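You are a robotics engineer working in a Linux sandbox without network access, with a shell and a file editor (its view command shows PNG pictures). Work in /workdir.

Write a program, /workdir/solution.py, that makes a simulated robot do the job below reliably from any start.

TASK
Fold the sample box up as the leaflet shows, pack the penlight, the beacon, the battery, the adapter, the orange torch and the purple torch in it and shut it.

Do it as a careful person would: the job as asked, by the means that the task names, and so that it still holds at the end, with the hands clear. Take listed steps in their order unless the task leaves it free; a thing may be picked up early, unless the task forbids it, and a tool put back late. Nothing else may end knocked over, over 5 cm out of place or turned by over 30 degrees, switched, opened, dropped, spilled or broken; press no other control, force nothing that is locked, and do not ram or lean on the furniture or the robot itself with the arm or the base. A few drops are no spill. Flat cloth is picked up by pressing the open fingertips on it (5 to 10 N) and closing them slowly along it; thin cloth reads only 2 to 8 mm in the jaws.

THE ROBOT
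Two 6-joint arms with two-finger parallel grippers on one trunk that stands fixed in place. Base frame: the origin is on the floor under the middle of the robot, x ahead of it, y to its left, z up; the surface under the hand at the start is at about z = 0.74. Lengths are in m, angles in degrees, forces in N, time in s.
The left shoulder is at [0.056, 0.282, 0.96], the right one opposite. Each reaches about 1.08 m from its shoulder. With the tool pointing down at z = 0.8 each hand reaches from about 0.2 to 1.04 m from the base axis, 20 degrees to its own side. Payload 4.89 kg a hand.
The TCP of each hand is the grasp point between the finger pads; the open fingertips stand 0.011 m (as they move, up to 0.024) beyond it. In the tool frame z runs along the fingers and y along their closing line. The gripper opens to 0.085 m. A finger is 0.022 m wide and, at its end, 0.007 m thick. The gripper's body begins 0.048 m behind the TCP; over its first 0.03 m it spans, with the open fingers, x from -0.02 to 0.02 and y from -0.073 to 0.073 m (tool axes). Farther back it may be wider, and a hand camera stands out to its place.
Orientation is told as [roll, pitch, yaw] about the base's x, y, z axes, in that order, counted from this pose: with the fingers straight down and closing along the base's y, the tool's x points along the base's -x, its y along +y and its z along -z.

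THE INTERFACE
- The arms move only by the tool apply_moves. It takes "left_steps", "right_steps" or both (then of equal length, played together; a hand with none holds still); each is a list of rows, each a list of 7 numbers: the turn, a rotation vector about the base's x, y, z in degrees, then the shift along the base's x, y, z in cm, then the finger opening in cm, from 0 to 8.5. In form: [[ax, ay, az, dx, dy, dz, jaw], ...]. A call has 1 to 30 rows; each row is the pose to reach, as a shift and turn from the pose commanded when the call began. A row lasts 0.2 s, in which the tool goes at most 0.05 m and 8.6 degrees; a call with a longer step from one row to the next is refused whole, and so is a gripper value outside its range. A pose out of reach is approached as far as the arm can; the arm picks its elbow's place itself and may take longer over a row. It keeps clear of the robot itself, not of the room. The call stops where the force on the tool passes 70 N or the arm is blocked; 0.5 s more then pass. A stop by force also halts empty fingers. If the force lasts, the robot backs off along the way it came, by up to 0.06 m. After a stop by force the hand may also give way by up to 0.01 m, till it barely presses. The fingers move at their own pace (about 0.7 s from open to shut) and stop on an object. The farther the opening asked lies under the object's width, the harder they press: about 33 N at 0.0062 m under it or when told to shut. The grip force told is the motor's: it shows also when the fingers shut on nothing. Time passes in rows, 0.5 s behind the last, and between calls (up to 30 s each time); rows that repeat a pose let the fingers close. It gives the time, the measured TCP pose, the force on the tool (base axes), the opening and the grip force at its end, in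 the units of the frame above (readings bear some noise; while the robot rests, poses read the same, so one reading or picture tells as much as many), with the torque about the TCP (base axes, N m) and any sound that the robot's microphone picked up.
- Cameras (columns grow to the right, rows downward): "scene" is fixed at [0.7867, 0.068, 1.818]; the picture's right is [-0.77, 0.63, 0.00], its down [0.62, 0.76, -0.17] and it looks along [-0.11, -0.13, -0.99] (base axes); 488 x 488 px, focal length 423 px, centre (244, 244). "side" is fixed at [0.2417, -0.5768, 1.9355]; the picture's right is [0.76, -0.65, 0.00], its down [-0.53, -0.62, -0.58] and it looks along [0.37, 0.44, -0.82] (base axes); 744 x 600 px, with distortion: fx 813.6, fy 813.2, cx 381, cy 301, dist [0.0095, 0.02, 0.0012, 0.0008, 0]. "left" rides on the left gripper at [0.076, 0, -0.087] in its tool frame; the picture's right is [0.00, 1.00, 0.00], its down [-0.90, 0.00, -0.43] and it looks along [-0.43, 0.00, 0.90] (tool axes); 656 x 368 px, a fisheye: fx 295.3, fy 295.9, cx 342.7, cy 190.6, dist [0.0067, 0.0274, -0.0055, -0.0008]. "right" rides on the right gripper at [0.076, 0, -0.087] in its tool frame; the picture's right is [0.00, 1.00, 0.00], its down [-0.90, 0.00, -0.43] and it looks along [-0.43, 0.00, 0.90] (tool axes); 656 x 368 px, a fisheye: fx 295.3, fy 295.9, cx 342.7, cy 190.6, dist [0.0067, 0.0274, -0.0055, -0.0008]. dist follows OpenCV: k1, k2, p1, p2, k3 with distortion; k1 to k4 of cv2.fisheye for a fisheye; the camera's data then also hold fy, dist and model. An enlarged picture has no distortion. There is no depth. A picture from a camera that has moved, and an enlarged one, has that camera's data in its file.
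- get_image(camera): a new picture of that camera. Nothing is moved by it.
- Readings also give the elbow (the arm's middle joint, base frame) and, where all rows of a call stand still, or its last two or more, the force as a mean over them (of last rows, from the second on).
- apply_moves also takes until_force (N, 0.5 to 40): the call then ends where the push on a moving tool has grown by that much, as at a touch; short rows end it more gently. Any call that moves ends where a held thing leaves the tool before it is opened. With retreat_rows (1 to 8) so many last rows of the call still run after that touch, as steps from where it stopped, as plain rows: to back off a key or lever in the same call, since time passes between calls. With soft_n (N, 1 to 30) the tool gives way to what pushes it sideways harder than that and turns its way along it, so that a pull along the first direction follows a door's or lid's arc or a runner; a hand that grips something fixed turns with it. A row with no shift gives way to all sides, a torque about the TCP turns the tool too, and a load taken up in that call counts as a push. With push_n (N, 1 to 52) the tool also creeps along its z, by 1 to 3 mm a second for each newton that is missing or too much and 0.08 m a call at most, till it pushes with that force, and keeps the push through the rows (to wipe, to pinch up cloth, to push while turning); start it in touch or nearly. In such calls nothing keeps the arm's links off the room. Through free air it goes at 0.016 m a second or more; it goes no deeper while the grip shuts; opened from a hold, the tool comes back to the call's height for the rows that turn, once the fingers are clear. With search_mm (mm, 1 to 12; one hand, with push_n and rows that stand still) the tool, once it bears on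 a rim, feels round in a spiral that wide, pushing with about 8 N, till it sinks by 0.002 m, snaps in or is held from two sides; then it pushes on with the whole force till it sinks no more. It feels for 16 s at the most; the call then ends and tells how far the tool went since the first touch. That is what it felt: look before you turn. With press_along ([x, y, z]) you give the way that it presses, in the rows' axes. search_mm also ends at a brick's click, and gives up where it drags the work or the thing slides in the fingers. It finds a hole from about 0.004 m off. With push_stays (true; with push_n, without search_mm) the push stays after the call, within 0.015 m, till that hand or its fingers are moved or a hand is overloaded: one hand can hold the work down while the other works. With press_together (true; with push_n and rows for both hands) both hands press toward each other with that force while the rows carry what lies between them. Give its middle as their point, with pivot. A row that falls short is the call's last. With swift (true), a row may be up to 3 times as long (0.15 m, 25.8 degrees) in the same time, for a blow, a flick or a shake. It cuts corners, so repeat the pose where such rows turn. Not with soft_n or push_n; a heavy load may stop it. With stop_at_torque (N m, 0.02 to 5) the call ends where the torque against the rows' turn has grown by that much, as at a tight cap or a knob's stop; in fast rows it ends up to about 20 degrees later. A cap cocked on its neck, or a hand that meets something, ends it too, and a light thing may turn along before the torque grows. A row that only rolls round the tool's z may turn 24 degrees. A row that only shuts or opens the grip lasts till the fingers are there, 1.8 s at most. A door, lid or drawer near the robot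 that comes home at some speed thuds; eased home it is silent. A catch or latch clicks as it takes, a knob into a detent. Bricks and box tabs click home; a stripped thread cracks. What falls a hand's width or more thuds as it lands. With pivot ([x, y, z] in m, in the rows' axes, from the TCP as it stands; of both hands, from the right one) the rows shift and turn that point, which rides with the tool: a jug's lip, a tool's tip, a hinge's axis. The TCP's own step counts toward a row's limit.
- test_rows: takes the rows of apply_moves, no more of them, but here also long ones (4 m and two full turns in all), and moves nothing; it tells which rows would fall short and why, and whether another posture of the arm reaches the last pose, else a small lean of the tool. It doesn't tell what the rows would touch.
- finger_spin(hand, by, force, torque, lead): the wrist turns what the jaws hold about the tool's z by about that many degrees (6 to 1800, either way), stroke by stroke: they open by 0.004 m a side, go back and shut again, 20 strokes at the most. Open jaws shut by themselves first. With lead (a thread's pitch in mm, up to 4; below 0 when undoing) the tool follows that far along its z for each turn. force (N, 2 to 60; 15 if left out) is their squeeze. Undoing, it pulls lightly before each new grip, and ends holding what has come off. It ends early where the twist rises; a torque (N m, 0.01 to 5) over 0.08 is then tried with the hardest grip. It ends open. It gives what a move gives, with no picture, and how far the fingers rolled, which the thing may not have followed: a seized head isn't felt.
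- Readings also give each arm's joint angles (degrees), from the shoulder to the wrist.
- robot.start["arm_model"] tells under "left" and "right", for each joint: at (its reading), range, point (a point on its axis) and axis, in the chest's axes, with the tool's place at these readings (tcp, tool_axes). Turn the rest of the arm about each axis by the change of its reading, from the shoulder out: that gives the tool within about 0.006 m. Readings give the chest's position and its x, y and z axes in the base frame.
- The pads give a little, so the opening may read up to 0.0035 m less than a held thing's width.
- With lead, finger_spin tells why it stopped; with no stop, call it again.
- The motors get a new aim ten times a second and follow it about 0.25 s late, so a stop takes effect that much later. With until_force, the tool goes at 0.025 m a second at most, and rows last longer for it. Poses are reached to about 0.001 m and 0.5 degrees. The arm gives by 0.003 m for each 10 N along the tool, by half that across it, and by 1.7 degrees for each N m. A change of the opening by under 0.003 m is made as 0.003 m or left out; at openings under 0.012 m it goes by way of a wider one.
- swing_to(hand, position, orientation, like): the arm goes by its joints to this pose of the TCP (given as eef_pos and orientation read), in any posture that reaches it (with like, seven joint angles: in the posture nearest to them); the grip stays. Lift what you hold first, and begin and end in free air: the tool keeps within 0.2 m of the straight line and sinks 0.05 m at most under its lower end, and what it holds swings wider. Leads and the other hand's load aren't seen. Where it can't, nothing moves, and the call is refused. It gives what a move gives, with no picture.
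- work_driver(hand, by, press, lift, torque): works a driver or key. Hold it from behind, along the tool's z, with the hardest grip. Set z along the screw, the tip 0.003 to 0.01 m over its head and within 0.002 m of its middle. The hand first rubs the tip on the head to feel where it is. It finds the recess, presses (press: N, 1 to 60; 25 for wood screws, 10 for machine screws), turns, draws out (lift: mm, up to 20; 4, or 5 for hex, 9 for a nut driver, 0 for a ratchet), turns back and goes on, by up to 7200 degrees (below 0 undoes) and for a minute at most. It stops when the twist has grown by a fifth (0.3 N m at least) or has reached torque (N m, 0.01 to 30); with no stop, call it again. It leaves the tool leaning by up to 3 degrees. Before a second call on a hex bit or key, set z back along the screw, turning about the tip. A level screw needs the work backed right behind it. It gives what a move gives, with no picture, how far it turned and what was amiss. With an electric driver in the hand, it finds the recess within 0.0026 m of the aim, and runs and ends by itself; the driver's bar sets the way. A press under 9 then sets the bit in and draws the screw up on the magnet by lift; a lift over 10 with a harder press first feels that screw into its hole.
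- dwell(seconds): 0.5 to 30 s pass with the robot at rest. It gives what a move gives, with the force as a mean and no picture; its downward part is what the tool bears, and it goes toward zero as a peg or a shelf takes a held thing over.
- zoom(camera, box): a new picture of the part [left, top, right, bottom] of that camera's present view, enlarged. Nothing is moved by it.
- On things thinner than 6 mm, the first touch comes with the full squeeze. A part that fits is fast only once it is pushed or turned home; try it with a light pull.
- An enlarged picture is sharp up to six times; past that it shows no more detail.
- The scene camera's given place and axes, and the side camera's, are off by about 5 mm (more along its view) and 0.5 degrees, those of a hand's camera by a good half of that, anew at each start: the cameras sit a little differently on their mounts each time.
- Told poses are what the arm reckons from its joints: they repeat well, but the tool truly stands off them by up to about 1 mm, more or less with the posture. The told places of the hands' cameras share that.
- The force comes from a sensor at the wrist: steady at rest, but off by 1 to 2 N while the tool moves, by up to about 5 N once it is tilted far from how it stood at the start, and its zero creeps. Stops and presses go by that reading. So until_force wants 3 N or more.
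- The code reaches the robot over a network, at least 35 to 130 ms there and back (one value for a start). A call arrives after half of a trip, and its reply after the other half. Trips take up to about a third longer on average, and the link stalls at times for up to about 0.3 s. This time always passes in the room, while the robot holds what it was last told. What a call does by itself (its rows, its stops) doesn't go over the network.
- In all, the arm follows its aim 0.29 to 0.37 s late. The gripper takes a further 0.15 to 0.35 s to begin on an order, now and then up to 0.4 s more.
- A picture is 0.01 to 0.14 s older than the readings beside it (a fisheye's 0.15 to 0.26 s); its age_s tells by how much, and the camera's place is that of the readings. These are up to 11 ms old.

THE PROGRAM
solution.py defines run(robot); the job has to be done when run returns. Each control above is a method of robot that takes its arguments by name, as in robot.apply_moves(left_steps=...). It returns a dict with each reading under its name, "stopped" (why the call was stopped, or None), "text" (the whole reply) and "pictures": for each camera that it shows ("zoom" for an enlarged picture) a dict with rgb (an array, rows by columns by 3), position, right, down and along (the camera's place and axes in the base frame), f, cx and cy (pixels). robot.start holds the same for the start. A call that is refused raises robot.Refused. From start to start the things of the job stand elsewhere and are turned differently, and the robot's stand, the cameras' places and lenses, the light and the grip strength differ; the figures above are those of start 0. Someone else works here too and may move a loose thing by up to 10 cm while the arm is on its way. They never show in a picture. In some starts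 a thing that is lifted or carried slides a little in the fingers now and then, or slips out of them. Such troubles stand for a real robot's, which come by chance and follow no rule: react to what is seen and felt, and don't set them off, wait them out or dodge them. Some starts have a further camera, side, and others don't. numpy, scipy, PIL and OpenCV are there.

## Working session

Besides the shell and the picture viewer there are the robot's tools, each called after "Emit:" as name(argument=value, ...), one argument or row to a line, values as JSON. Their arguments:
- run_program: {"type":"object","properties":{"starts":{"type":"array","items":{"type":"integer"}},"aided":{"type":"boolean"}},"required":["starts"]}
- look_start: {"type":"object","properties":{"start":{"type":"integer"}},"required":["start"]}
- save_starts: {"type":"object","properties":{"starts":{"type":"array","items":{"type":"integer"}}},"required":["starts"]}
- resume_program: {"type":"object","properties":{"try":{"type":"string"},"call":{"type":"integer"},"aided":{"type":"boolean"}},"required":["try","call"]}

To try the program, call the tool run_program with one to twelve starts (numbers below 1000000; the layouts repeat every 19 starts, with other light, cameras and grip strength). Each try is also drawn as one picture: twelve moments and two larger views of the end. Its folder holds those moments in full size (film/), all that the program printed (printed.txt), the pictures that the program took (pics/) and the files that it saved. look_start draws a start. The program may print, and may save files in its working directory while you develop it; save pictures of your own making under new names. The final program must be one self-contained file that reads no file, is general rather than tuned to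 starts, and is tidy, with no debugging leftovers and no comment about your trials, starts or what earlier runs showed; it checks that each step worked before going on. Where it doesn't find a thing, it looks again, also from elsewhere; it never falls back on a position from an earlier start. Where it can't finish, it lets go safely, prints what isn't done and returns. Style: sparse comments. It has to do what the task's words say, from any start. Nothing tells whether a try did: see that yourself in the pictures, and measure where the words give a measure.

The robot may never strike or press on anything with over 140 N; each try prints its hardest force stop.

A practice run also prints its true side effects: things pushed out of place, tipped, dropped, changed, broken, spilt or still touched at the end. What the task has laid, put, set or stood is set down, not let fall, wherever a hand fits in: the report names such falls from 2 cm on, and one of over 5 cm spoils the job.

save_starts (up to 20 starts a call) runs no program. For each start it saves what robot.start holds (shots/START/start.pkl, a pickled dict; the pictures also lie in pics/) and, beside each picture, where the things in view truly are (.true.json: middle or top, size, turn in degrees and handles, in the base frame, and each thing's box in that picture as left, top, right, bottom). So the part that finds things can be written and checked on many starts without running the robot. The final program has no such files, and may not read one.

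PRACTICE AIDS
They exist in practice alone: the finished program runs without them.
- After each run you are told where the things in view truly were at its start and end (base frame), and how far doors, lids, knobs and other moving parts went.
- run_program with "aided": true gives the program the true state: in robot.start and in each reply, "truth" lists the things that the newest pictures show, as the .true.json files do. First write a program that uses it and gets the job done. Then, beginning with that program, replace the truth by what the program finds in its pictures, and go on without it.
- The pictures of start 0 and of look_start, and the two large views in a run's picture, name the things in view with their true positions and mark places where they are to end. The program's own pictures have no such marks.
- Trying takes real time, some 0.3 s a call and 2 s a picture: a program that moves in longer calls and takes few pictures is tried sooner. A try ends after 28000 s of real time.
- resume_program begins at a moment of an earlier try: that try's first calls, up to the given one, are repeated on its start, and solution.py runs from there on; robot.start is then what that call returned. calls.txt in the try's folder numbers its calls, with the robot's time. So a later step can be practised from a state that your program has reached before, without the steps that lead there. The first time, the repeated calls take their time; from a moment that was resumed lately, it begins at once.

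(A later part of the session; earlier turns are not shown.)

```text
truly, at the start (base frame, m): sample box middle [0.833, 0.017, 0.741], turned 174.0 degrees; penlight middle [0.594, 0.262, 0.749], turned -65.0 degrees; sample box inside top [0.833, 0.015, 0.743], turned 174.0 degrees; beacon middle [0.857, 0.293, 0.753], turned -135.0 degrees; battery middle [0.67, 0.259, 0.748], turned 176.0 degrees; adapter middle [1.003, -0.288, 0.751], turned 92.0 degrees; torch middle [0.606, -0.407, 0.751], turned -13.0 degrees; torch middle [0.864, -0.373, 0.751], turned -27.0 degrees; sample box right front ear middle [0.734, 0.145, 0.741], turned to -0.0 degrees (shut 90.0, open 0.0); sample box lid flap middle [0.8, -0.315, 0.741], turned to 0.0 degrees (shut 90.0, open 0.0); sample box inner wall middle [0.85, 0.188, 0.741], turned to 0.0 degrees (shut 90.0, open 0.0); sample box wall top middle [0.847, 0.16, 0.741], turned to -0.0 degrees (shut 90.0, open 0.0); sample box right lid wing middle [0.71, -0.202, 0.741], turned to 0.0 degrees (shut 90.0, open 0.0); sample box front wall middle [0.845, 0.133, 0.741], turned to -0.0 degrees (shut 90.0, open 0.0); sample box right side middle [0.723, 0.028, 0.741], turned to 0.0 degrees (shut 90.0, open 0.0); sample box lid middle [0.811, -0.209, 0.741], turned to 0.0 degrees (shut 90.0, open 0.0)
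truly, at the end (base frame, m): sample box middle [0.746, 0.072, 0.741], turned 176.0 degrees; penlight middle [0.738, 0.008, 0.752], turned -5.0 degrees; sample box inside top [0.746, 0.07, 0.743], turned 176.0 degrees; beacon middle [0.76, 0.123, 0.756], turned 131.0 degrees; battery middle [0.789, 0.087, 0.751], turned 179.0 degrees; adapter middle [0.717, 0.098, 0.754], turned -2.0 degrees; torch middle [0.705, 0.049, 0.754], turned 0.0 degrees; torch middle [0.778, 0.042, 0.754], turned 0.0 degrees; sample box wall top middle [0.753, 0.16, 0.79], turned to 90.8 degrees (shut 90.0, open 0.0); sample box front wall middle [0.753, 0.164, 0.766], turned to 89.4 degrees (shut 90.0, open 0.0); sample box right front ear middle [0.696, 0.164, 0.766], turned to 89.6 degrees (shut 90.0, open 0.0); sample box inner wall middle [0.753, 0.156, 0.766], turned to 88.4 degrees (shut 90.0, open 0.0); sample box lid flap middle [0.752, 0.152, 0.769], turned to 86.6 degrees (shut 90.0, open 0.0); sample box left front ear middle [0.81, 0.156, 0.766], turned to 89.6 degrees (shut 90.0, open 0.0); sample box lid middle [0.746, 0.065, 0.79], turned to 93.1 degrees (shut 90.0, open 0.0); sample box right side middle [0.66, 0.079, 0.766], turned to 90.2 degrees (shut 90.0, open 0.0)
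truly, parts that move: sample box right front ear turns from 90 (shut) to 0 (open) degrees: -0 at the start, -74.8 to 148.4 on the way, 89.6 at the end; sample box lid flap turns from 90 (shut) to 0 (open) degrees: 0 at the start, 0 to 103.5 on the way, 86.6 at the end; sample box inner wall turns from 90 (shut) to 0 (open) degrees: 0 at the start, 0 to 105.7 on the way, 88.4 at the end; sample box wall top turns from 90 (shut) to 0 (open) degrees: -0 at the start, -0 to 97.4 on the way, 90.8 at the end; sample box right lid wing turns from 90 (shut) to 0 (open) degrees: 0 at the start, 0 to 153.5 on the way, 91.5 at the end; sample box front wall turns from 90 (shut) to 0 (open) degrees: -0 at the start, -0 to 90.4 on the way, 89.4 at the end; sample box right side turns from 90 (shut) to 0 (open) degrees: 0 at the start, 0 to 159.7 on the way, 90.2 at the end; sample box lid turns from 90 (shut) to 0 (open) degrees: 0 at the start, -0.3 to 93.1 on the way, 93.1 at the end
done

start 14: the program ran to its end; ended at 758 s after 363 calls; force stops 0; side effects: none; picture: runs/054_start14/film.png
truly, at the start (base frame, m): sample box middle [0.635, -0.135, 0.741], turned -1.0 degrees; penlight middle [0.89, 0.328, 0.749], turned -140.0 degrees; sample box inside top [0.636, -0.133, 0.743], turned -1.0 degrees; beacon middle [0.666, 0.362, 0.753], turned -137.0 degrees; battery middle [0.657, 0.279, 0.748], turned 159.0 degrees; adapter middle [0.866, -0.291, 0.751], turned 99.0 degrees; torch middle [0.561, -0.383, 0.751], turned -42.0 degrees; torch middle [0.787, -0.4, 0.751], turned -3.0 degrees; sample box lid flap middle [0.641, 0.199, 0.741], turned to 0.0 degrees (shut 90.0, open 0.0); sample box wall top middle [0.633, -0.279, 0.741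], turned to -0.0 degrees (shut 90.0, open 0.0); sample box inner wall middle [0.632, -0.306, 0.741], turned to 0.0 degrees (shut 90.0, open 0.0); sample box front wall middle [0.633, -0.251, 0.741], turned to -0.0 degrees (shut 90.0, open 0.0); sample box lid middle [0.639, 0.093, 0.741], turned to 0.0 degrees (shut 90.0, open 0.0); sample box right front ear middle [0.744, -0.254, 0.741], turned to -0.0 degrees (shut 90.0, open 0.0); sample box right lid wing middle [0.741, 0.094, 0.741], turned to 0.0 degrees (shut 90.0, open 0.0); sample box left lid wing middle [0.538, 0.098, 0.741], turned to 0.0 degrees (shut 90.0, open 0.0)
truly, at the end (base frame, m): sample box middle [0.641, -0.137, 0.741], turned -1.0 degrees; penlight middle [0.639, -0.07, 0.752], turned -179.0 degrees; sample box inside top [0.641, -0.135, 0.743], turned -1.0 degrees; beacon middle [0.651, -0.186, 0.756], turned 132.0 degrees; battery middle [0.682, -0.154, 0.751], turned 177.0 degrees; adapter middle [0.611, -0.157, 0.754], turned -3.0 degrees; torch middle [0.601, -0.111, 0.754], turned 2.0 degrees; torch middle [0.673, -0.112, 0.754], turned 1.0 degrees; sample box wall top middle [0.639, -0.225, 0.791], turned to 89.5 degrees (shut 90.0, open 0.0); sample box front wall middle [0.639, -0.228, 0.766], turned to 89.4 degrees (shut 90.0, open 0.0); sample box left front ear middle [0.582, -0.224, 0.766], turned to 89.6 degrees (shut 90.0, open 0.0); sample box inner wall middle [0.639, -0.221, 0.766], turned to 89.7 degrees (shut 90.0, open 0.0); sample box lid flap middle [0.639, -0.217, 0.767], turned to 86.1 degrees (shut 90.0, open 0.0); sample box right front ear middle [0.696, -0.226, 0.766], turned to 89.6 degrees (shut 90.0, open 0.0); sample box lid middle [0.641, -0.13, 0.789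], turned to 93.6 degrees (shut 90.0, open 0.0); red gear middle [0.585, -0.725, 0.752], turned -90.0 degrees
truly, parts that move: sample box lid flap turns from 90 (shut) to 0 (open) degrees: 0 at the start, 0 to 103.9 on the way, 86.1 at the end; sample box wall top turns from 90 (shut) to 0 (open) degrees: -0 at the start, -0 to 97.4 on the way, 89.5 at the end; sample box inner wall turns from 90 (shut) to 0 (open) degrees: 0 at the start, 0 to 105.4 on the way, 89.7 at the end; sample box front wall turns from 90 (shut) to 0 (open) degrees: -0 at the start, -0 to 90.4 on the way, 89.4 at the end; sample box lid turns from 90 (shut) to 0 (open) degrees: 0 at the start, -0.4 to 93.6 on the way, 93.6 at the end; sample box right front ear turns from 90 (shut) to 0 (open) degrees: -0 at the start, -74 to 143.1 on the way, 89.6 at the end; sample box right lid wing turns from 90 (shut) to 0 (open) degrees: 0 at the start, 0 to 156.4 on the way, 93.2 at the end; sample box left lid wing turns from 90 (shut) to 0 (open) degrees: 0 at the start, 0 to 154 on the way, 91.8 at the end
done

start 16: the program ran to its end; ended at 792 s after 380 calls; force stops 0; side effects: none; picture: runs/054_start16/film.png
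truly, at the start (base frame, m): sample box middle [0.669, -0.096, 0.741], turned 21.0 degrees; penlight middle [0.915, 0.254, 0.749], turned -90.0 degrees; sample box inside top [0.668, -0.095, 0.743], turned 21.0 degrees; beacon middle [0.844, 0.279, 0.753], turned 169.0 degrees; battery middle [0.733, 0.291, 0.748], turned 98.0 degrees; adapter middle [0.823, -0.353, 0.751], turned 179.0 degrees; torch middle [0.686, -0.319, 0.751], turned 2.0 degrees; torch middle [0.789, -0.432, 0.751], turned 1.0 degrees; sample box lid middle [0.587, 0.116, 0.741], turned to 0.0 degrees (shut 90.0, open 0.0); sample box left lid wing middle [0.492, 0.083, 0.741], turned to 0.0 degrees (shut 90.0, open 0.0); sample box lid flap middle [0.549, 0.215, 0.741], turned to 0.0 degrees (shut 90.0, open 0.0); sample box left front ear middle [0.607, -0.246, 0.741], turned to -0.0 degrees (shut 90.0, open 0.0); sample box right lid wing middle [0.681, 0.155, 0.741], turned to 0.0 degrees (shut 90.0, open 0.0); sample box back wall middle [0.627, 0.012, 0.741], turned to -0.0 degrees (shut 90.0, open 0.0); sample box left back ear middle [0.524, -0.028, 0.741], turned to 0.0 degrees (shut 90.0, open 0.0); sample box inner wall middle [0.73, -0.257, 0.741], turned to -0.0 degrees (shut 90.0, open 0.0)
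truly, at the end (base frame, m): sample box middle [0.673, -0.095, 0.741], turned 21.0 degrees; penlight middle [0.645, -0.034, 0.752], turned 22.0 degrees; sample box inside top [0.672, -0.093, 0.743], turned 21.0 degrees; beacon middle [0.701, -0.142, 0.756], turned 100.0 degrees; battery middle [0.717, -0.097, 0.751], turned -159.0 degrees; adapter middle [0.637, -0.131, 0.754], turned -162.0 degrees; torch middle [0.627, -0.088, 0.754], turned 25.0 degrees; torch middle [0.695, -0.06, 0.754], turned 25.0 degrees; sample box wall top middle [0.704, -0.178, 0.791], turned to 87.4 degrees (shut 90.0, open 0.0); sample box front wall middle [0.705, -0.181, 0.766], turned to 89.4 degrees (shut 90.0, open 0.0); sample box left front ear middle [0.651, -0.198, 0.766], turned to 89.6 degrees (shut 90.0, open 0.0); sample box inner wall middle [0.703, -0.174, 0.767], turned to 91.7 degrees (shut 90.0, open 0.0); sample box lid flap middle [0.701, -0.17, 0.769], turned to 86.8 degrees (shut 90.0, open 0.0); sample box right front ear middle [0.758, -0.157, 0.766], turned to 89.6 degrees (shut 90.0, open 0.0); sample box lid middle [0.67, -0.088, 0.79], turned to 92.8 degrees (shut 90.0, open 0.0); sample box left side middle [0.592, -0.126, 0.766], turned to 90.0 degrees (shut 90.0, open 0.0)
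truly, parts that move: sample box lid turns from 90 (shut) to 0 (open) degrees: 0 at the start, -0.3 to 92.8 on the way, 92.8 at the end; sample box left lid wing turns from 90 (shut) to 0 (open) degrees: 0 at the start, -0.3 to 152.9 on the way, 91.1 at the end; sample box lid flap turns from 90 (shut) to 0 (open) degrees: 0 at the start, 0 to 107.2 on the way, 86.8 at the end; sample box left front ear turns from 90 (shut) to 0 (open) degrees: -0 at the start, -75.2 to 148.1 on the way, 89.6 at the end; sample box right lid wing turns from 90 (shut) to 0 (open) degrees: 0 at the start, 0 to 155.7 on the way, 92.8 at the end; sample box back wall turns from 90 (shut) to 0 (open) degrees: -0 at the start, -0.2 to 90.6 on the way, 87.5 at the end; sample box left back ear turns from 90 (shut) to 0 (open) degrees: 0 at the start, -75.1 to 159.8 on the way, 95.1 at the end; sample box inner wall turns from 90 (shut) to 0 (open) degrees: -0 at the start, -0 to 106.1 on the way, 91.7 at the end
done

start 17: the program ran to its end; ended at 798 s after 388 calls; force stops 0; side effects: none; picture: runs/054_start17/film.png
truly, at the start (base frame, m): sample box middle [0.717, -0.151, 0.741], turned 16.0 degrees; penlight middle [0.704, 0.267, 0.749], turned 131.0 degrees; sample box inside top [0.717, -0.149, 0.743], turned 16.0 degrees; beacon middle [0.537, 0.17, 0.753], turned 56.0 degrees; battery middle [0.853, 0.232, 0.748], turned -115.0 degrees; adapter middle [0.621, -0.538, 0.751], turned 105.0 degrees; torch middle [0.586, -0.365, 0.751], turned 11.0 degrees; torch middle [0.687, -0.443, 0.751], turned -15.0 degrees; sample box left lid wing middle [0.558, 0.044, 0.741], turned to 0.0 degrees (shut 90.0, open 0.0); sample box lid middle [0.656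, 0.068, 0.741], turned to -0.0 degrees (shut 90.0, open 0.0); sample box lid flap middle [0.628, 0.171, 0.741], turned to -0.0 degrees (shut 90.0, open 0.0); sample box left back ear middle [0.579, -0.069, 0.741], turned to 0.0 degrees (shut 90.0, open 0.0); sample box left front ear middle [0.641, -0.294, 0.741], turned to -0.0 degrees (shut 90.0, open 0.0); sample box back wall middle [0.686, -0.039, 0.741], turned to 0.0 degrees (shut 90.0, open 0.0); sample box right lid wing middle [0.753, 0.098, 0.741], turned to 0.0 degrees (shut 90.0, open 0.0); sample box inner wall middle [0.763, -0.316, 0.741], turned to 0.0 degrees (shut 90.0, open 0.0)
truly, at the end (base frame, m): sample box middle [0.705, -0.133, 0.741], turned 16.0 degrees; penlight middle [0.685, -0.072, 0.752], turned -163.0 degrees; sample box inside top [0.704, -0.131, 0.743], turned 16.0 degrees; beacon middle [0.729, -0.179, 0.756], turned -18.0 degrees; battery middle [0.756, -0.138, 0.751], turned -166.0 degrees; torch middle [0.659, -0.122, 0.754], turned 18.0 degrees; sample box wall top middle [0.729, -0.218, 0.791], turned to 88.5 degrees (shut 90.0, open 0.0); sample box front wall middle [0.73, -0.221, 0.766], turned to 89.4 degrees (shut 90.0, open 0.0); sample box left front ear middle [0.674, -0.233, 0.766], turned to 89.6 degrees (shut 90.0, open 0.0); sample box inner wall middle [0.728, -0.214, 0.767], turned to 90.6 degrees (shut 90.0, open 0.0); sample box lid flap middle [0.727, -0.21, 0.769], turned to 86.8 degrees (shut 90.0, open 0.0); sample box right front ear middle [0.784, -0.202, 0.766], turned to 89.6 degrees (shut 90.0, open 0.0); sample box lid middle [0.703, -0.126, 0.79], turned to 92.9 degrees (shut 90.0, open 0.0); sample box left side middle [0.622, -0.156, 0.766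], turned to 89.9 degrees (shut 90.0, open 0.0); sample box left lid wing middle [0.626, -0.151, 0.771], turned to 91.8 degrees (shut 90.0, open 0.0); sample box right lid wing middle [0.782, -0.107, 0.771], turned to 92.9 degrees (shut 90.0, open 0.0)
truly, parts that move: sample box left lid wing turns from 90 (shut) to 0 (open) degrees: 0 at the start, 0 to 154.1 on the way, 91.8 at the end; sample box lid turns from 90 (shut) to 0 (open) degrees: -0 at the start, -0.3 to 92.9 on the way, 92.9 at the end; sample box lid flap turns from 90 (shut) to 0 (open) degrees: -0 at the start, -0 to 104.7 on the way, 86.8 at the end; sample box left back ear turns from 90 (shut) to 0 (open) degrees: 0 at the start, -74.6 to 157.3 on the way, 93.4 at the end; sample box left front ear turns from 90 (shut) to 0 (open) degrees: -0 at the start, -74.6 to 148.2 on the way, 89.6 at the end; sample box back wall turns from 90 (shut) to 0 (open) degrees: 0 at the start, -0.2 to 90.7 on the way, 87.5 at the end; sample box right lid wing turns from 90 (shut) to 0 (open) degrees: 0 at the start, 0 to 155.9 on the way, 92.9 at the end; sample box inner wall turns from 90 (shut) to 0 (open) degrees: 0 at the start, -0.1 to 105.7 on the way, 90.6 at the end
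done

start 18: the program ran to its end; ended at 822 s after 402 calls; force stops 0; side effects: none; picture: runs/054_start18/film.png
truly, at the start (base frame, m): sample box middle [0.74, -0.105, 0.741], turned 27.0 degrees; penlight middle [0.848, 0.186, 0.749], turned 67.0 degrees; sample box inside top [0.739, -0.104, 0.743], turned 27.0 degrees; beacon middle [0.971, 0.262, 0.753], turned -6.0 degrees; battery middle [0.592, 0.334, 0.748], turned -156.0 degrees; adapter middle [0.881, -0.337, 0.751], turned 179.0 degrees; torch middle [0.61, -0.342, 0.751], turned 6.0 degrees; torch middle [0.689, -0.432, 0.751], turned 20.0 degrees; sample box left lid wing middle [0.546, 0.055, 0.741], turned to 0.0 degrees (shut 90.0, open 0.0); sample box lid flap middle [0.591, 0.193, 0.741], turned to 0.0 degrees (shut 90.0, open 0.0); sample box lid middle [0.638, 0.098, 0.741], turned to 0.0 degrees (shut 90.0, open 0.0); sample box right lid wing middle [0.727, 0.146, 0.741], turned to 0.0 degrees (shut 90.0, open 0.0); sample box left back ear middle [0.589, -0.052, 0.741], turned to 0.0 degrees (shut 90.0, open 0.0); sample box back wall middle [0.688, -0.001, 0.741], turned to -0.0 degrees (shut 90.0, open 0.0); sample box left front ear middle [0.693, -0.26, 0.741], turned to -0.0 degrees (shut 90.0, open 0.0); sample box left side middle [0.641, -0.155, 0.741], turned to 0.0 degrees (shut 90.0, open 0.0)
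truly, at the end (base frame, m): sample box middle [0.736, -0.094, 0.741], turned 27.0 degrees; penlight middle [0.703, -0.038, 0.752], turned -152.0 degrees; sample box inside top [0.735, -0.093, 0.743], turned 27.0 degrees; beacon middle [0.769, -0.137, 0.756], turned -70.0 degrees; battery middle [0.783, -0.09, 0.751], turned -155.0 degrees; adapter middle [0.706, -0.133, 0.754], turned -154.0 degrees; torch middle [0.69, -0.091, 0.754], turned 29.0 degrees; sample box wall top middle [0.776, -0.173, 0.791], turned to 87.0 degrees (shut 90.0, open 0.0); sample box front wall middle [0.777, -0.176, 0.766], turned to 89.4 degrees (shut 90.0, open 0.0); sample box left front ear middle [0.725, -0.199, 0.766], turned to 89.6 degrees (shut 90.0, open 0.0); sample box inner wall middle [0.774, -0.17, 0.767], turned to 92.2 degrees (shut 90.0, open 0.0); sample box lid flap middle [0.772, -0.166, 0.77], turned to 87.0 degrees (shut 90.0, open 0.0); sample box right front ear middle [0.827, -0.148, 0.766], turned to 89.6 degrees (shut 90.0, open 0.0); sample box lid middle [0.733, -0.088, 0.79], turned to 92.6 degrees (shut 90.0, open 0.0); sample box left lid wing middle [0.662, -0.127, 0.771], turned to 92.2 degrees (shut 90.0, open 0.0); sample box left side middle [0.659, -0.133, 0.766], turned to 90.0 degrees (shut 90.0, open 0.0)
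truly, parts that move: sample box left lid wing turns from 90 (shut) to 0 (open) degrees: 0 at the start, 0 to 154.8 on the way, 92.2 at the end; sample box lid flap turns from 90 (shut) to 0 (open) degrees: 0 at the start, 0 to 104.7 on the way, 87 at the end; sample box lid turns from 90 (shut) to 0 (open) degrees: 0 at the start, -0.4 to 92.6 on the way, 92.6 at the end; sample box right lid wing turns from 90 (shut) to 0 (open) degrees: 0 at the start, 0 to 155.9 on the way, 92.9 at the end; sample box left back ear turns from 90 (shut) to 0 (open) degrees: 0 at the start, -74.3 to 158.4 on the way, 94.1 at the end; sample box back wall turns from 90 (shut) to 0 (open) degrees: -0 at the start, -0.2 to 90.6 on the way, 87.5 at the end; sample box left front ear turns from 90 (shut) to 0 (open) degrees: -0 at the start, -74.3 to 146.5 on the way, 89.6 at the end; sample box left side turns from 90 (shut) to 0 (open) degrees: 0 at the start, 0 to 159.5 on the way, 90 at the end
done
```

```bash
cd /workdir/dev; python3 br.py 054; cat lg.py
```

```text
# 054_start10 |0@0 missing ['adapter'] |1@18 FOUND52 ada[11.6 7.8] mv:pur FOUND71 ada[11.1 7.4] mv:ada slid[-30 10 ] |2@94/159s ns95 fs94 |3@132 ns88 nfe88 fs88 ffe86 nbe95 fbe93 |4@170 cc |5@196 flap44 nw93 fw92 |6@249 back25 back38 |7@277/629s survey S1 pen[-2 65 12] S2 bea[10 -53 16] S3 bat[41 -16 11] FOUND364 ada[9.1 7.5] S4 ada[-47 -21 14] S5 tor[-42 24 14] S6 tor[32 23 14] |8@425/860s lid0 back88 lid93 flap87 done
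# 054_start11 |0@0 |1@18 |2@18/27s ns95 fs95 |3@56 ns87 nfe89 fs89 ffe85 nbe97 fbe92 |4@95 cc |5@121 flap45 nw92 fw92 |6@174 back25 back38 |7@203/490s survey S1 pen[-1 67 12] S2 bea[11 -51 16] S3 bat[48 -16 11] FOUND277 ada[-6.5 4.2] S4 ada[-27 -21 14] S5 tor[-39 23 14] S6 tor[35 24 14] |8@337/689s lid1 back88 lid93 flap87 done
# 054_start12 |0@0 |1@18 mv:pen mv:bat mv:ada slid[-100 50 ] slid[-10 10 ] |2@87/143s ns95 fs95 |3@125 ns88 nfe88 fs89 ffe86 nbe94 fbe94 |4@164 cc |5@190 flap44 nw92 fw92 |6@243 back25 back39 |7@272/610s survey S1 pen[-3 64 12] S2 bea[9 -53 16] S3 bat[42 -17 11] S4 ada[-31 -20 14] S5 tor[-40 27 14] S6 tor[33 29 14] |8@405/817s lid2 flap53 back89 lid93 flap87 done
# 054_start14 |0@0 |1@18 |2@18/26s ns95 fs95 |3@56 ns88 nfe88 fs89 ffe85 nbe93 fbe95 |4@95 cc |5@121 flap45 nw92 fw93 |6@174 back26 back38 |7@203/500s survey S1 pen[-4 66 12] S2 bea[11 -49 16] S3 bat[41 -17 11] S4 ada[-30 -21 14] S5 tor[-40 24 14] S6 tor[31 24 14] |8@337/703s lid0 back88 lid94 flap86 done
# 054_start16 |0@0 |1@18 mv:ora |2@34/55s ns95 fs94 |3@72 ns88 nfe88 fs89 ffe86 nbe95 fbe93 |4@111 cc |5@137 flap45 nw91 fw93 |6@191 back26 back39 |7@220/529s survey S1 pen[-4 65 12] S2 bea[11 -53 16] S3 bat[40 -17 11] FOUND294 ada[11.6 1.9] 306:set adapter True dz 3.7 w42.8 S4 ada[-47 -20 14] S5 tor[-42 22 14] S6 tor[32 24 14] |8@354/736s lid-2 back88 lid93 flap87 done
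# 054_start17 |0@0 |1@18 mv:bea slid[-20 20 ] |2@44/72s ERR[0. -2.7] ns95 fs94 |3@82 ns88 nfe88 fs89 ffe85 nbe93 fbe96 |4@121 cc |5@147 flap44 nw92 fw93 |6@200 back26 back38 |7@228/534s survey S1 pen[-3 64 12] S2 bea[11 -50 16] S3 bat[47 -16 11] S4 ada[-29 -21 14] S5 tor[-42 23 14] S6 tor[34 23 14] |8@362/743s lid-1 back88 lid93 flap87 done
# 054_start18 |0@0 missing ['beacon'] |1@18 slid[-10 10 ] |2@56/98s ns95 fs95 |3@94 ns88 nfe87 fs89 ffe86 nbe94 fbe94 |4@133 cc |5@159 flap44 nw92 fw93 ERR[-3.5 -0.5] |6@213 back27 back38 |7@242/567s survey S1 pen[-4 65 12] S2 bea[12 -52 16] S3 bat[45 -15 11] FOUND316 ada[11.3 0.9] S4 ada[-45 -22 14] S5 tor[-41 23 14] S6 tor[32 24 14] |8@376/767s lid-1 back88 lid93 flap87 done
# 054_start2 |0@0 |1@18 FOUND22 ada[-4.1 6.5] mv:ada |2@34/54s ns95 fs95 |3@72 ns88 nfe91 fs89 ffe83 nbe95 fbe94 |4@111 cc |5@137 flap44 nw93 fw93 |6@190 back25 back39 |7@219/506s survey S1 pen[-1 68 12] S2 bea[11 -50 16] S3 bat[46 -16 11] FOUND293 ada[-3.7 6.4] S4 ada[-27 -21 14] S5 tor[-42 23 14] S6 tor[34 24 14] |8@353/702s lid1 back89 lid92 flap87 done
# 054_start5 |0@0 |1@18 mv:pen mv:bea slid[-50 150 ] 
  !!68 the left arm stopped: it fell short ['make_room:931', '<genexpr>:931', 'g:1417', 'relocate:821', 'put_on_table:811', 'travel:612', 'move:513']
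   thud mv:bea thud
# 054_start7 |0@0 missing ['battery'] |1@18 |2@25/41s ns95 fs94 |3@63 ns88 nfe87 fs89 ffe86 nbe94 fbe94 |4@102 cc |5@128 flap44 nw91 fw92 |6@182 back25 back38 |7@211/514s survey S1 pen[-2 67 12] S2 bea[13 -52 16] S3 bat[43 -15 11] S4 ada[-28 -22 14] S5 tor[-40 22 14] S6 tor[34 24 14] |8@345/715s lid-2 back86 lid93 flap87 done
# 054_start8 |0@0 missing ['penlight', 'battery'] |1@18 |2@25/39s ns95 fs95 |3@63 ns88 nfe87 fs88 ffe87 nbe94 fbe94 |4@102 cc |5@128 flap44 nw92 fw93 |6@181 back25 back37 |7@210/499s survey nofit 189 178 [0.8 1.9 0.2] S1 pen[-4 66 12] S2 bea[9 -51 16] S3 bat[41 -16 11] 
  !!307 the adapter could not be picked up ['pack:1021', 'put_in_box:990', 'g:1417', 'pick_up:783']
   S3 
  !!347 the adapter could not be picked up ['pack:1021', 'put_in_box:990', 'g:1417', 'pick_up:783']
   S3 
  !!387 the adapter could not be picked up ['pack:1021', 'put_in_box:990', 'g:1417', 'pick_up:783']
  
import sys, glob, os, re
# lg.py RUN|last[N] [steps with moves] [steps to show at all]
runs = sorted(glob.glob('/workdir/runs/*'))
a = sys.argv[1]
runs = runs[-int(a[4:] or 1):] if a.startswith('last') else glob.glob(f'/workdir/runs/{a}*')
fine = sys.argv[2] if len(sys.argv) > 2 else ''
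only = sys.argv[3] if len(sys.argv) > 3 else '012345678'
for run in runs:
    print('#####', run.split('/')[-1]); step = ''; out = []; last = {}
    for l in open(run + '/log.txt'):
        l = re.sub(r' +', ' ', l.rstrip()).replace('[ ', '[')
        if ' == ' in l: step = l.split(' == ')[1][0]; l = l[:l.index(' == ') + 5]
        if 'held thing' in l and step not in '17': continue
        detail = ' mv ' in l or re.match(r'\[\d+ \d+s\]( \w+=-?\d+)*$', l)
        if detail and step not in fine: continue
        if step not in only and 'FAILED' not in l and 'STOP' not in l: continue
        if detail and ' mv ' not in l:
            for k, v in re.findall(r'(\w+)=(-?\d+)', l):
                if last.get(k) != v: out[-1] += f' {k}={v}'; last[k] = v
            continue
        if 'locate' in l:
            def keep(m):
                k, a, b = m.groups(); old = last.get('L' + k); last['L' + k] = int(a)
                return m.group(0).replace('/nan', '') if old is None or abs(old - int(a)) > 3 or b != 'nan' and abs(int(a) - int(b)) > 4 else ''
            l = re.sub(r' (\w+)=(-?\d+)/(-?\w+)', keep, l)
        l = re.sub(r'stopped in row|; the commanded pose.*|\(the readings.*', '', l)
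        out.append(l.replace(' mv ', ' ').replace('push_n press_along', 'push').replace(' j0', '')[:260])
    print('\n'.join(out))
```

View /workdir/runs/054_start5/film.png

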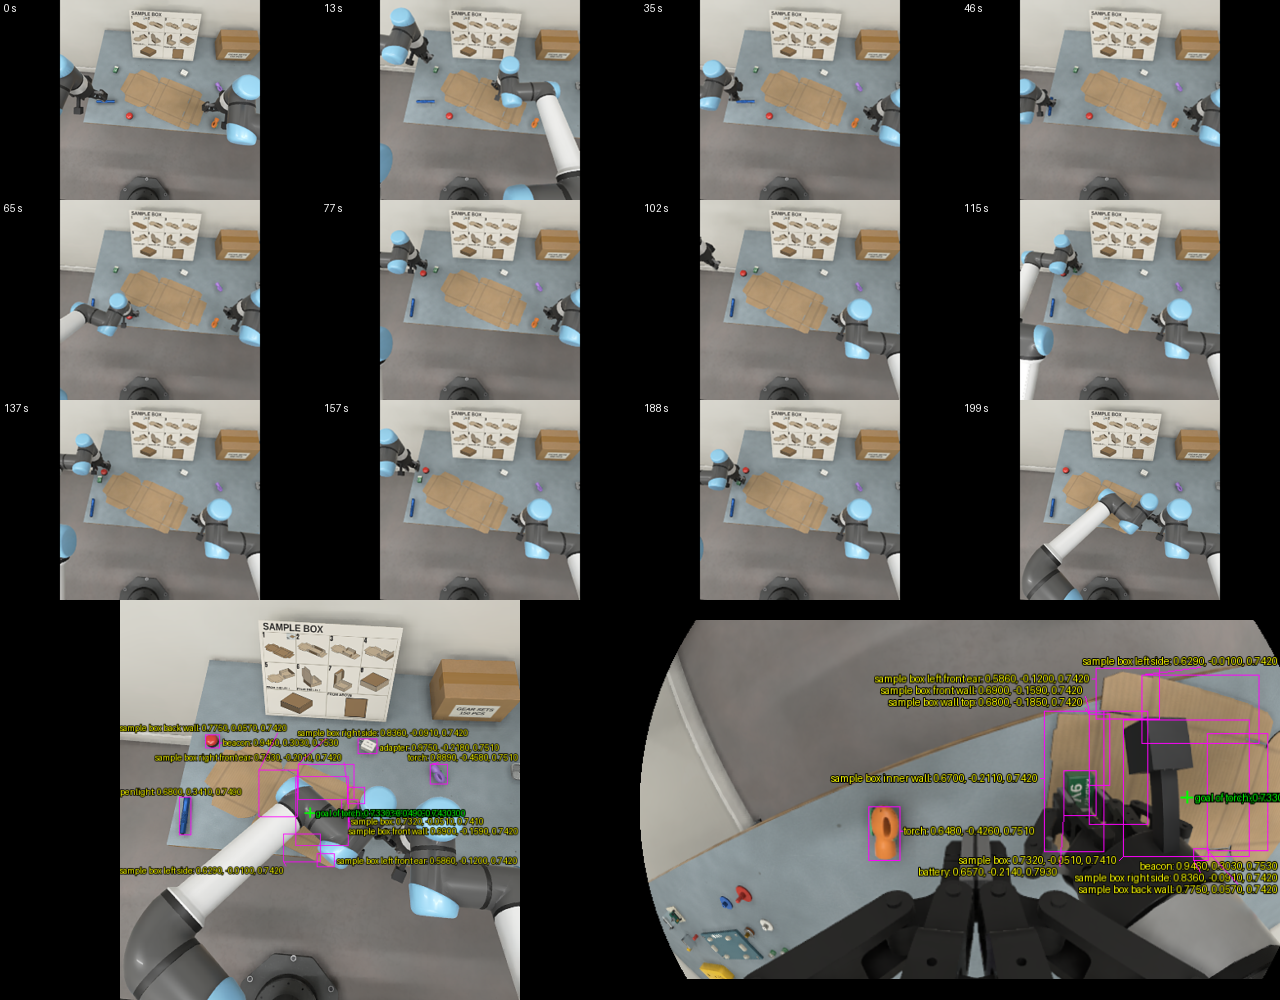

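View /workdir/runs/054_start8/film.png

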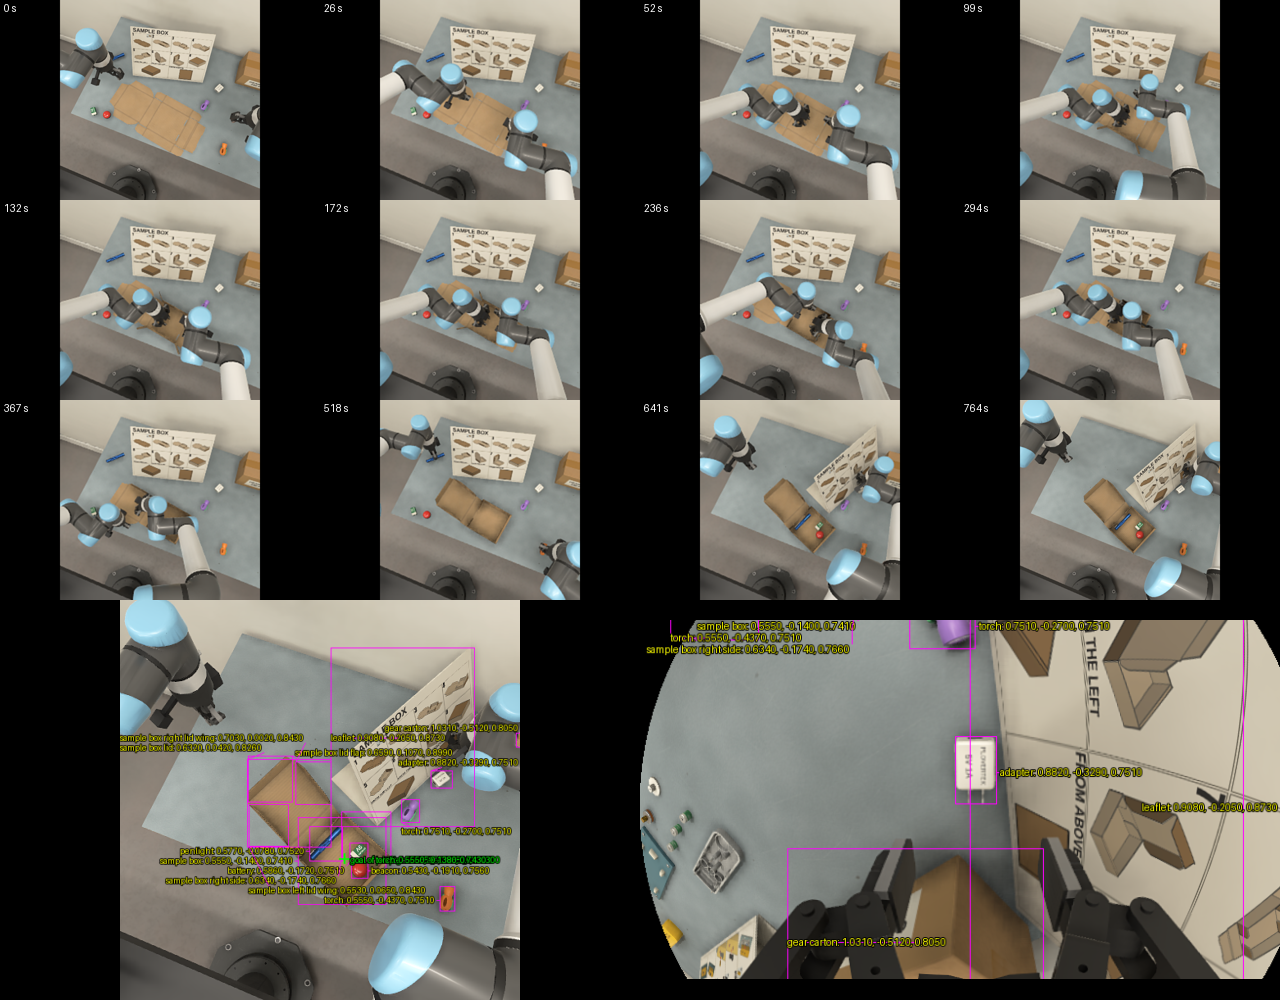

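```bash
cd /workdir/dev; python3 lg.py 054_start5 1 01 | cut -c1-200 | head -120
```

```text
##### 054_start5
[0 0s] == 0
[18 27s] locate [764.7 -169.2 -19.4] err [0.7 0.1] m3122 c19
[18 27s] mounts [array([-1.9, 0.3, 2.5, 0.3, -0. , 0.1]), array([0.5, 2.9, 0. , -0.1, 0.1, -0.1])] missing []
[18 27s] == 1
[19 32s] r 14 tip [-20.1 -300.4 180.3] f [0.4 0.8 0.4]
[20 35s] l 11 tip [-177.8 396.1 128.7] f [-0.8 -0.3 -0.2] j43
[22 36s] found penlight [727.7 259.4] err [-1.3 -3.6] size [121.1 19.2] slant 0.36 doubt 0.0
[23 38s] l 5 tip [-177.2 391.6 34.9] f [-0.3 -0.1 0.2] j43
[24 40s] l 8 tip [-176.4 391.8 5.1] f [-0.4 0.1 0.3] j43 until_force
[25 42s] l 2 tip [-176.3 391.7 3.6] f [-0.3 -0. 0. ] j18
[25 42s] picked penlight left w17.7
[26 46s] l 15 tip [-244.5 453.8 33.2] f [-0.6 0.5 -0.4] j18
[27 48s] l 8 tip [-244.3 453.6 3.6] f [-0.9 -0.2 0.1] j18 until_force
[28 50s] l 2 tip [-244.3 453.6 3.9] f [-0.8 -0.3 0.1] j26
[29 51s] l 4 tip [-244.8 453.4 64.2] f [-0.7 0.4 -0.9] j26
[29 51s] set penlight True dz 0.4 w26.4
[29 51s] relocated penlight [684. 340.]
[30 54s] l 9 tip [-19.7 400.4 239.5] f [-0.9 -0. -0.2]
[34 56s] locate [764.8 -168.7 -19.4] err [0.6 0.5] m930 c2
[35 60s] l 10 tip [-199.2 214.5 131.4] f [-1.2 0.3 -0.1] j68
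[37 61s] found beacon [648.8 100.2] err [1.8 0.2] size [42.6 42.6] slant 0.35 doubt 0.0
[38 63s] l 5 tip [-198.5 215.8 36. ] f [-0.1 0.3 0.1] j68
[39 65s] l 8 tip [-198.5 215.6 6.6] f [-0.5 0.3 0. ] j68 until_force
[40 68s] l 2 tip [-198.3 215.5 3.3] f [-0.6 0.5 0.1] j44
[40 68s] picked beacon left w44.1
[41 71s] l 14 tip [-10.3 510.2 33.3] f [-0.6 -0. -0.2] j44
[42 74s] l 8 tip [-10.2 510.5 3.5] f [-0.4 0.1 0.6] j44 until_force
[43 75s] l 2 tip [-10.2 510.5 4.5] f [-0.4 -0.3 0. ] j54
[44 77s] l 4 tip [-10.3 510.1 64.7] f [-0.1 0.1 -0.5] j54
[44 77s] set beacon True dz 0.2 w53.6
[44 77s] relocated beacon [924. 316.]
[45 79s] l 10 tip [-20.3 399.7 239.3] f [-0. 0.1 -0.2]
[49 82s] locate [764.7 -168.6 -19.4] err [0.5 0.7] m935 c3
[50 86s] r 13 tip [0.2 60.3 17.6] f [-0.4 0.1 0.5] j50
[51 88s] r 6 tip [0.2 60.4 3. ] f [-0.3 -0.3 1.9] j50 until_force
[52 89s] r 5 tip [0.6 60.6 2.7] f [-1.1 -0.9 14.3] j51 push
[53 94s] r 22 tip [-104.1 196.7 -4.6] f [2.5 -4.5 10.7] j54 push
[54 96s] STOP  3 (right hand): the held thing left the tool
[54 96s] r 5 tip [-106.6 197.6 37.1] f [-0.1 -0.1 0. ] j48
[55 97s] r 3 tip [-104. 197.6 61.9] f [-0. 0.1 0.3] j50
[55 97s] slid [-50. 150.]
[56 99s] l 7 tip [-20.6 400.1 238.8] f [-0.8 -0.2 -0.4]
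[57 102s] r 13 tip [-20.3 -301. 179.8] f [-0.1 0.5 0.8]
[61 104s] locate [733.2 -50.6 -21.3] err [1. 0.8] m811 c18
[62 108s] l 10 tip [106.7 349.1 128.9] f [-0.6 -0.8 -0.3] j50
[64 110s] found battery [959.7 237.2] err [0.7 0.2] size [49.2 27.9] slant 0.39 doubt 0.0
[65 112s] l 5 tip [106.9 350.4 34.2] f [0.2 -0.2 -0.1] j50
[66 114s] l 8 tip [106.2 350.1 4.9] f [-0.3 0.1 -0.1] j50 until_force
[67 115s] l 2 tip [107. 350.2 3.1] f [-0.9 -0. -0.1] j26
[67 115s] picked battery left w26.0
[68 121s] left hand out of reach, approached as far as the arm can: row 20 (row 20: the arm would meet the other arm; short by 0.027 m and 0.0 degrees)
[68 121s] l 22 tip [-4.9 -183. 51.2] f [-0.1 0.1 -0.4] j26
[68 121s] FAILED the left arm stopped: it fell short ['make_room:931', '<genexpr>:931', 'g:1417', 'relocate:821', 'put_on_table:811', 'travel:612', 'move:513']
[70 123s] left hand out of reach, approached as far as the arm can: row 3 (row 3: the arm would meet the other arm; short by 0.006 m and 0.0 degrees)
[70 123s] l 14 tip [-4.5 -183.3 46.9] f [-0.4 0. -0.8] j26 until_force
[72 125s] right hand out of reach, approached as far as the arm can: row 1 (row 1: the arm would meet the other arm; short by 0.014 m and 0.0 degrees)
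[72 125s] r 6 tip [-39.6 -277.6 179.8] f [-0.2 0.6 0.2]
[73 129s] l 19 tip [-19.9 399.9 239.8] f [-0.5 -0.5 -0.8] j26
[77 132s] locate [733.1 -50.7 -21.2] err [0.9 0.7] m825 c15
[78 135s] heard: thud
[78 135s] l 5 tip [45.3 411.3 131.4] f [-0.8 -0.1 0.5] j68
[80 136s] found beacon [932.5 312.4] err [1.5 0.4] size [41.5 41.5] slant 0.38 doubt 0.5
[81 137s] l 5 tip [54.5 410.8 35.8] f [-0.6 0.2 0.1] j68
[82 140s] l 8 tip [54.3 410.8 6.2] f [-0.5 0. 0.1] j68 until_force
[83 142s] l 2 tip [54.4 410.8 3.1] f [-0.5 -0.1 0.3] j43
[83 142s] picked beacon left w43.1
[84 144s] l 4 tip [71.7 408. 33. ] f [0.1 -0.7 0.1] j43
[85 146s] l 8 tip [71.5 407.9 3. ] f [-0.1 0.1 0.8] j43 until_force
[86 148s] l 2 tip [71.5 407.9 3.9] f [-0.2 -0.2 0.4] j52
[87 149s] l 4 tip [71.8 408.6 63.7] f [-0.8 -0.1 -0.7] j52
[87 149s] set beacon True dz -0.6 w52.1
[87 149s] relocated beacon [948. 304.]
[88 151s] l 8 tip [-20.3 399.6 239.6] f [-0.3 0.2 -0.3]
[92 153s] locate [733.4 -50.4 -21.3] err [1.1 1.1] m817 c14
[93 157s] l 5 tip [-4.1 407.2 129.5] f [-0.2 -0.3 0.3] j50
[95 158s] found battery [879.2 331.8] err [1.2 -0.2] size [46.9 27. ] slant 0.35 doubt 0.0
[96 160s] l 5 tip [-3.2 408.8 35.8] f [-0.5 -0.1 0.5] j50
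[97 162s] l 8 tip [-2.8 408.9 5.4] f [-0.2 -0.2 0.2] j50 until_force
[98 163s] l 2 tip [-2.7 408.8 3.5] f [-0.2 -0.2 0.3] j26
[98 163s] picked battery left w26.4
[99 169s] left hand out of reach, approached as far as the arm can: row 21 (row 21: the arm would meet the other arm; short by 0.029 m and 0.0 degrees)
[99 169s] l 23 tip [-10.2 -181.4 52.4] f [-0.7 -0.3 -0.3] j26
[101 171s] left hand out of reach, approached as far as the arm can: row 1 (row 1: the arm would meet the other arm; short by 0.003 m and 0.0 degrees)
[101 171s] l 14 tip [-10.1 -181.1 52.5] f [-0.8 -0.2 -0.4] j26 until_force
[103 173s] right hand out of reach, approached as far as the arm can: row 1 (row 1: the arm would meet the other arm; short by 0.014 m and 0.0 degrees)
[103 173s] r 6 tip [-39.5 -278.1 179.8] f [-0.2 0.2 0.1]
[104 177s] l 19 tip [-20.4 400.4 239.9] f [-0.6 -0.3 -0.1] j26
[108 179s] locate [733.2 -50.6 -21.3] err [1. 0.9] m817 c17
[109 182s] heard: thud
[109 182s] l 5 tip [-2.4 409.4 129. ] f [-0.4 0.2 0. ] j50
[111 183s] found battery [860.3 330.3] err [1.3 1.3] size [47.4 28.1] slant 0.26 doubt 0.0
[112 186s] l 6 tip [-19.7 401.2 34.4] f [-0.5 -0.3 0.1] j50
[113 188s] l 8 tip [-19.5 401.3 4.4] f [-0.3 0.1 0.4] j50 until_force
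[114 190s] l 2 tip [-19.4 401.3 2.7] f [-0.3 0.3 0.7] j26
[114 190s] picked battery left w26.0
[115 195s] left hand out of reach, approached as far as the arm can: row 21 (row 21: the arm would meet the other arm; short by 0.029 m and 0.0 degrees)
[115 195s] l 23 tip [-10.8 -179.9 52.1] f [-0.1 0.3 -0.8] j26
[117 197s] left hand out of reach, approached as far as the arm can: row 3 (row 3: the arm would meet the other arm; short by 0.006 m and 0.0 degrees)
[117 197s] l 14 tip [-10.7 -180.1 46.8] f [-0.4 -0.3 -0.6] j26 until_force
[119 199s] right hand out of reach, approached as far as the arm can: row 1 (row 1: the arm would meet the other arm; short by 0.014 m and 0.0 degrees)
[119 199s] r 6 tip [-39.5 -277.5 179.7] f [0.3 -0.1 0.4]
```

```bash
cd /workdir/dev; python3 lg.py 054_start8 7 017 | cut -c1-200 | head -75; ls ../runs/054_start8/film
```

```text
##### 054_start8
[0 0s] == 0
[18 26s] locate [585.3 -108.7 -9. ] err [0.3 0.3] m2709 c21
[18 26s] mounts [array([0.6, 3.5, 0.2, 0. , -0.2, -0.2]), array([-0.9, 1.1, -1. , -0.3, 0.1, 0.2])] missing ['penlight', 'battery']
[18 26s] == 1
[25 39s] found penlight [844. 332.] err [1. -3.] size [121. 19.] slant 0.34 doubt 0.0
[210 499s] == 7
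[211 503s] r 14 tip [29.9 -30.3 159.7] f [0.1 0. -0.6]
[213 504s] locate [590.6 -109.4 -9.4] err [0.5 0.7] m184 c1 back=38 lid=2 flap=45/44 nbe=96 nw=93 fbe=98 fw=94
[214 506s] r 5 tip [89.5 18.6 160. ] f [0.2 0.3 0. ]
[216 508s] locate [591.1 -109.5 -9.4] err [1. 0.7] m124 c3
[216 508s] survey
[217 511s] r 12 tip [-20. -301.3 180. ] f [-0. 0.7 0.2]
[218 514s] l 9 tip [178.2 477.6 127.9] f [0.8 -0.1 0.7] j43
[220 515s] found penlight [843.8 332.5] err [0.8 -2.5] size [120.9 18.6] slant 0.34 doubt 0.4
[221 518s] l 5 tip [177.3 477.8 34.8] f [0.6 0.2 0. ] j43
[222 520s] l 8 tip [177. 477.6 4.6] f [0.3 -0. 0.3] j43 until_force
[223 522s] l 2 tip [177. 477.6 3.3] f [0.4 -0.1 0.9] j18
[223 522s] picked penlight left w17.6
[224 527s] l 24 tip [-0.4 65. 85.9] f [1.2 -0.2 0. ] j18
[228 530s] nofit 189 178 [0.8 1.9 0.2]
[228 530s] locate [554.7 -140. -22.9] err [-0.2 -0.1] m384 c6 back=34/39 fbe=99/94
[229 533s] l 12 tip [-0.4 64.6 36.2] f [0.5 0.6 0.4] j18
[230 535s] l 8 tip [-0.2 64.7 10.6] f [1.2 0.4 -0.1] j18 until_force
[231 536s] l 2 tip [0.2 64.4 7.2] f [0.5 -0.3 2.7] j18 until_force
[232 538s] l 2 tip [0.3 64.4 6.2] f [0.5 0. 0.4] j26
[233 540s] l 4 tip [0. 64.3 66.1] f [0.8 0.2 0.2] j26
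[233 540s] set penlight True dz -0.7 w26.3
[234 541s] r 5 tip [-19.8 -301. 180.2] f [0.5 1. -0.7]
[235 543s] l 7 tip [29.8 -29.7 160.1] f [1. 0.4 0.2]
[237 544s] locate [554.4 -140.7 -23. ] err [-0.3 -0.9] m193 c1 fbe=99/94
[238 546s] l 5 tip [89.7 20.9 160.1] f [0.5 -0.2 0.3]
[240 547s] locate [554.4 -140.5 -23.1] err [-0.4 -0.7] m136 c4 fbe=99/94
[240 547s] survey pe pen[-4 66 12]
[241 552s] l 14 tip [-194.8 320.6 131.9] f [0.8 0.4 1.2] j68
[243 553s] found beacon [501.7 229.6] err [0.7 -0.4] size [41.5 41.5] slant 0.35 doubt 0.5
[244 555s] l 5 tip [-193.7 319.6 37. ] f [0.6 -0.2 1.1] j68
[245 557s] l 8 tip [-194. 319.6 7.1] f [1. 0.3 1.2] j68 until_force
[246 560s] l 2 tip [-194. 319.6 3.8] f [0.7 0.2 1. ] j44
[246 560s] picked beacon left w43.9
[247 564s] l 19 tip [10.5 -52.1 86.1] f [0.4 0.3 0. ] j44
[251 566s] locate [554.6 -139. -23.2] err [-0.8 0.8] m254 c2 fbe=99/94
[252 568s] l 4 tip [10.4 -52.4 36.9] f [0.8 -0.4 0.4] j44
[253 570s] l 8 tip [10.7 -52.1 6.8] f [0.4 -0. 3.4] j44 until_force
[254 572s] l 2 tip [10.7 -52.3 6.7] f [0.5 0.4 0.6] j53
[255 573s] l 4 tip [10.6 -52.3 66.6] f [0.8 0.4 0.4] j53
[255 573s] set beacon True dz -0.8 w52.9
[256 577s] l 14 tip [30.3 -30.1 159.9] f [0.8 0.2 -0.2]
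[258 578s] locate [554.5 -140.8 -23. ] err [-0.1 -0.9] m201 c2 fbe=99/94
[259 580s] l 5 tip [89.7 20.3 159.8] f [0.3 0.3 0.6]
[261 581s] locate [554.4 -140.9 -23.1] err [-0.2 -1. ] m137 c4 fbe=99/94
[261 581s] survey pebe bea[9 -51 16]
[262 586s] l 17 tip [-231.6 391.8 129.3] f [0.6 -0.1 0.8] j50
[264 587s] found battery [495. 310.2] err [4. 3.2] size [46.2 28.1] slant 0.34 doubt 0.0
[265 589s] l 5 tip [-231.8 391.4 35.2] f [0.2 0.3 1. ] j50
[266 591s] l 8 tip [-231.6 391.4 5.4] f [0.4 0.4 1.1] j50 until_force
[267 593s] l 2 tip [-231.6 391.4 3.5] f [0.4 0.3 1.3] j26
[267 593s] picked battery left w26.3
[268 598s] l 22 tip [46.1 -16.2 85.8] f [0.5 0.2 0.4] j26
[272 600s] locate [554.8 -140.3 -22.9] err [-0. -0.3] m297 c2
[273 602s] l 4 tip [46.1 -16.3 36.4] f [0.9 0.4 0.6] j26
[274 604s] l 8 tip [46.2 -16.6 6.6] f [0.7 -0.4 1.5] j26 until_force
[275 606s] l 2 tip [46.2 -16.6 7.2] f [0.6 -0.4 1.2] j35
[276 607s] l 4 tip [46.2 -16.5 67.2] f [0.9 0.3 0.2] j35
[276 607s] set battery True dz 0.1 w35.3
[277 609s] l 5 tip [29.8 -29.5 160.4] f [0.8 -0.4 0.3]
[279 610s] locate [554.2 -140.9 -23. ] err [-0.4 -1.1] m191 c2
[280 612s] l 5 tip [90.1 20. 160.1] f [0.2 0.2 -0.1]
[282 613s] locate [554.5 -140.7 -23.2] err [-0.2 -0.9] m137 c3
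[282 613s] survey pebeba bat[41 -16 11]
[283 617s] l 14 tip [-20.1 399.7 239.8] f [0. 0.2 0.8]
[284 622s] r 16 tip [371.8 -26.5 129.6] f [-0.4 0.4 0. ] j58
[286 623s] found adapter [876.9 -326. ] err [-5.1 3. ] size [47.6 34.4] slant 0.35 doubt 0.0
[287 624s] r 5 tip [369.1 -44.7 35.5] f [0.1 0.4 0.2] j58
[288 626s] r 8 tip [369.4 -45. 33. ] f [-0.1 -0.1 0.6] j58 until_force
00_0s.png
01_26s.png
02_52s.png
03_99s.png
04_132s.png
05_172s.png
06_236s.png
07_294s.png
08_367s.png
09_518s.png
10_641s.png
11_764s.png
```

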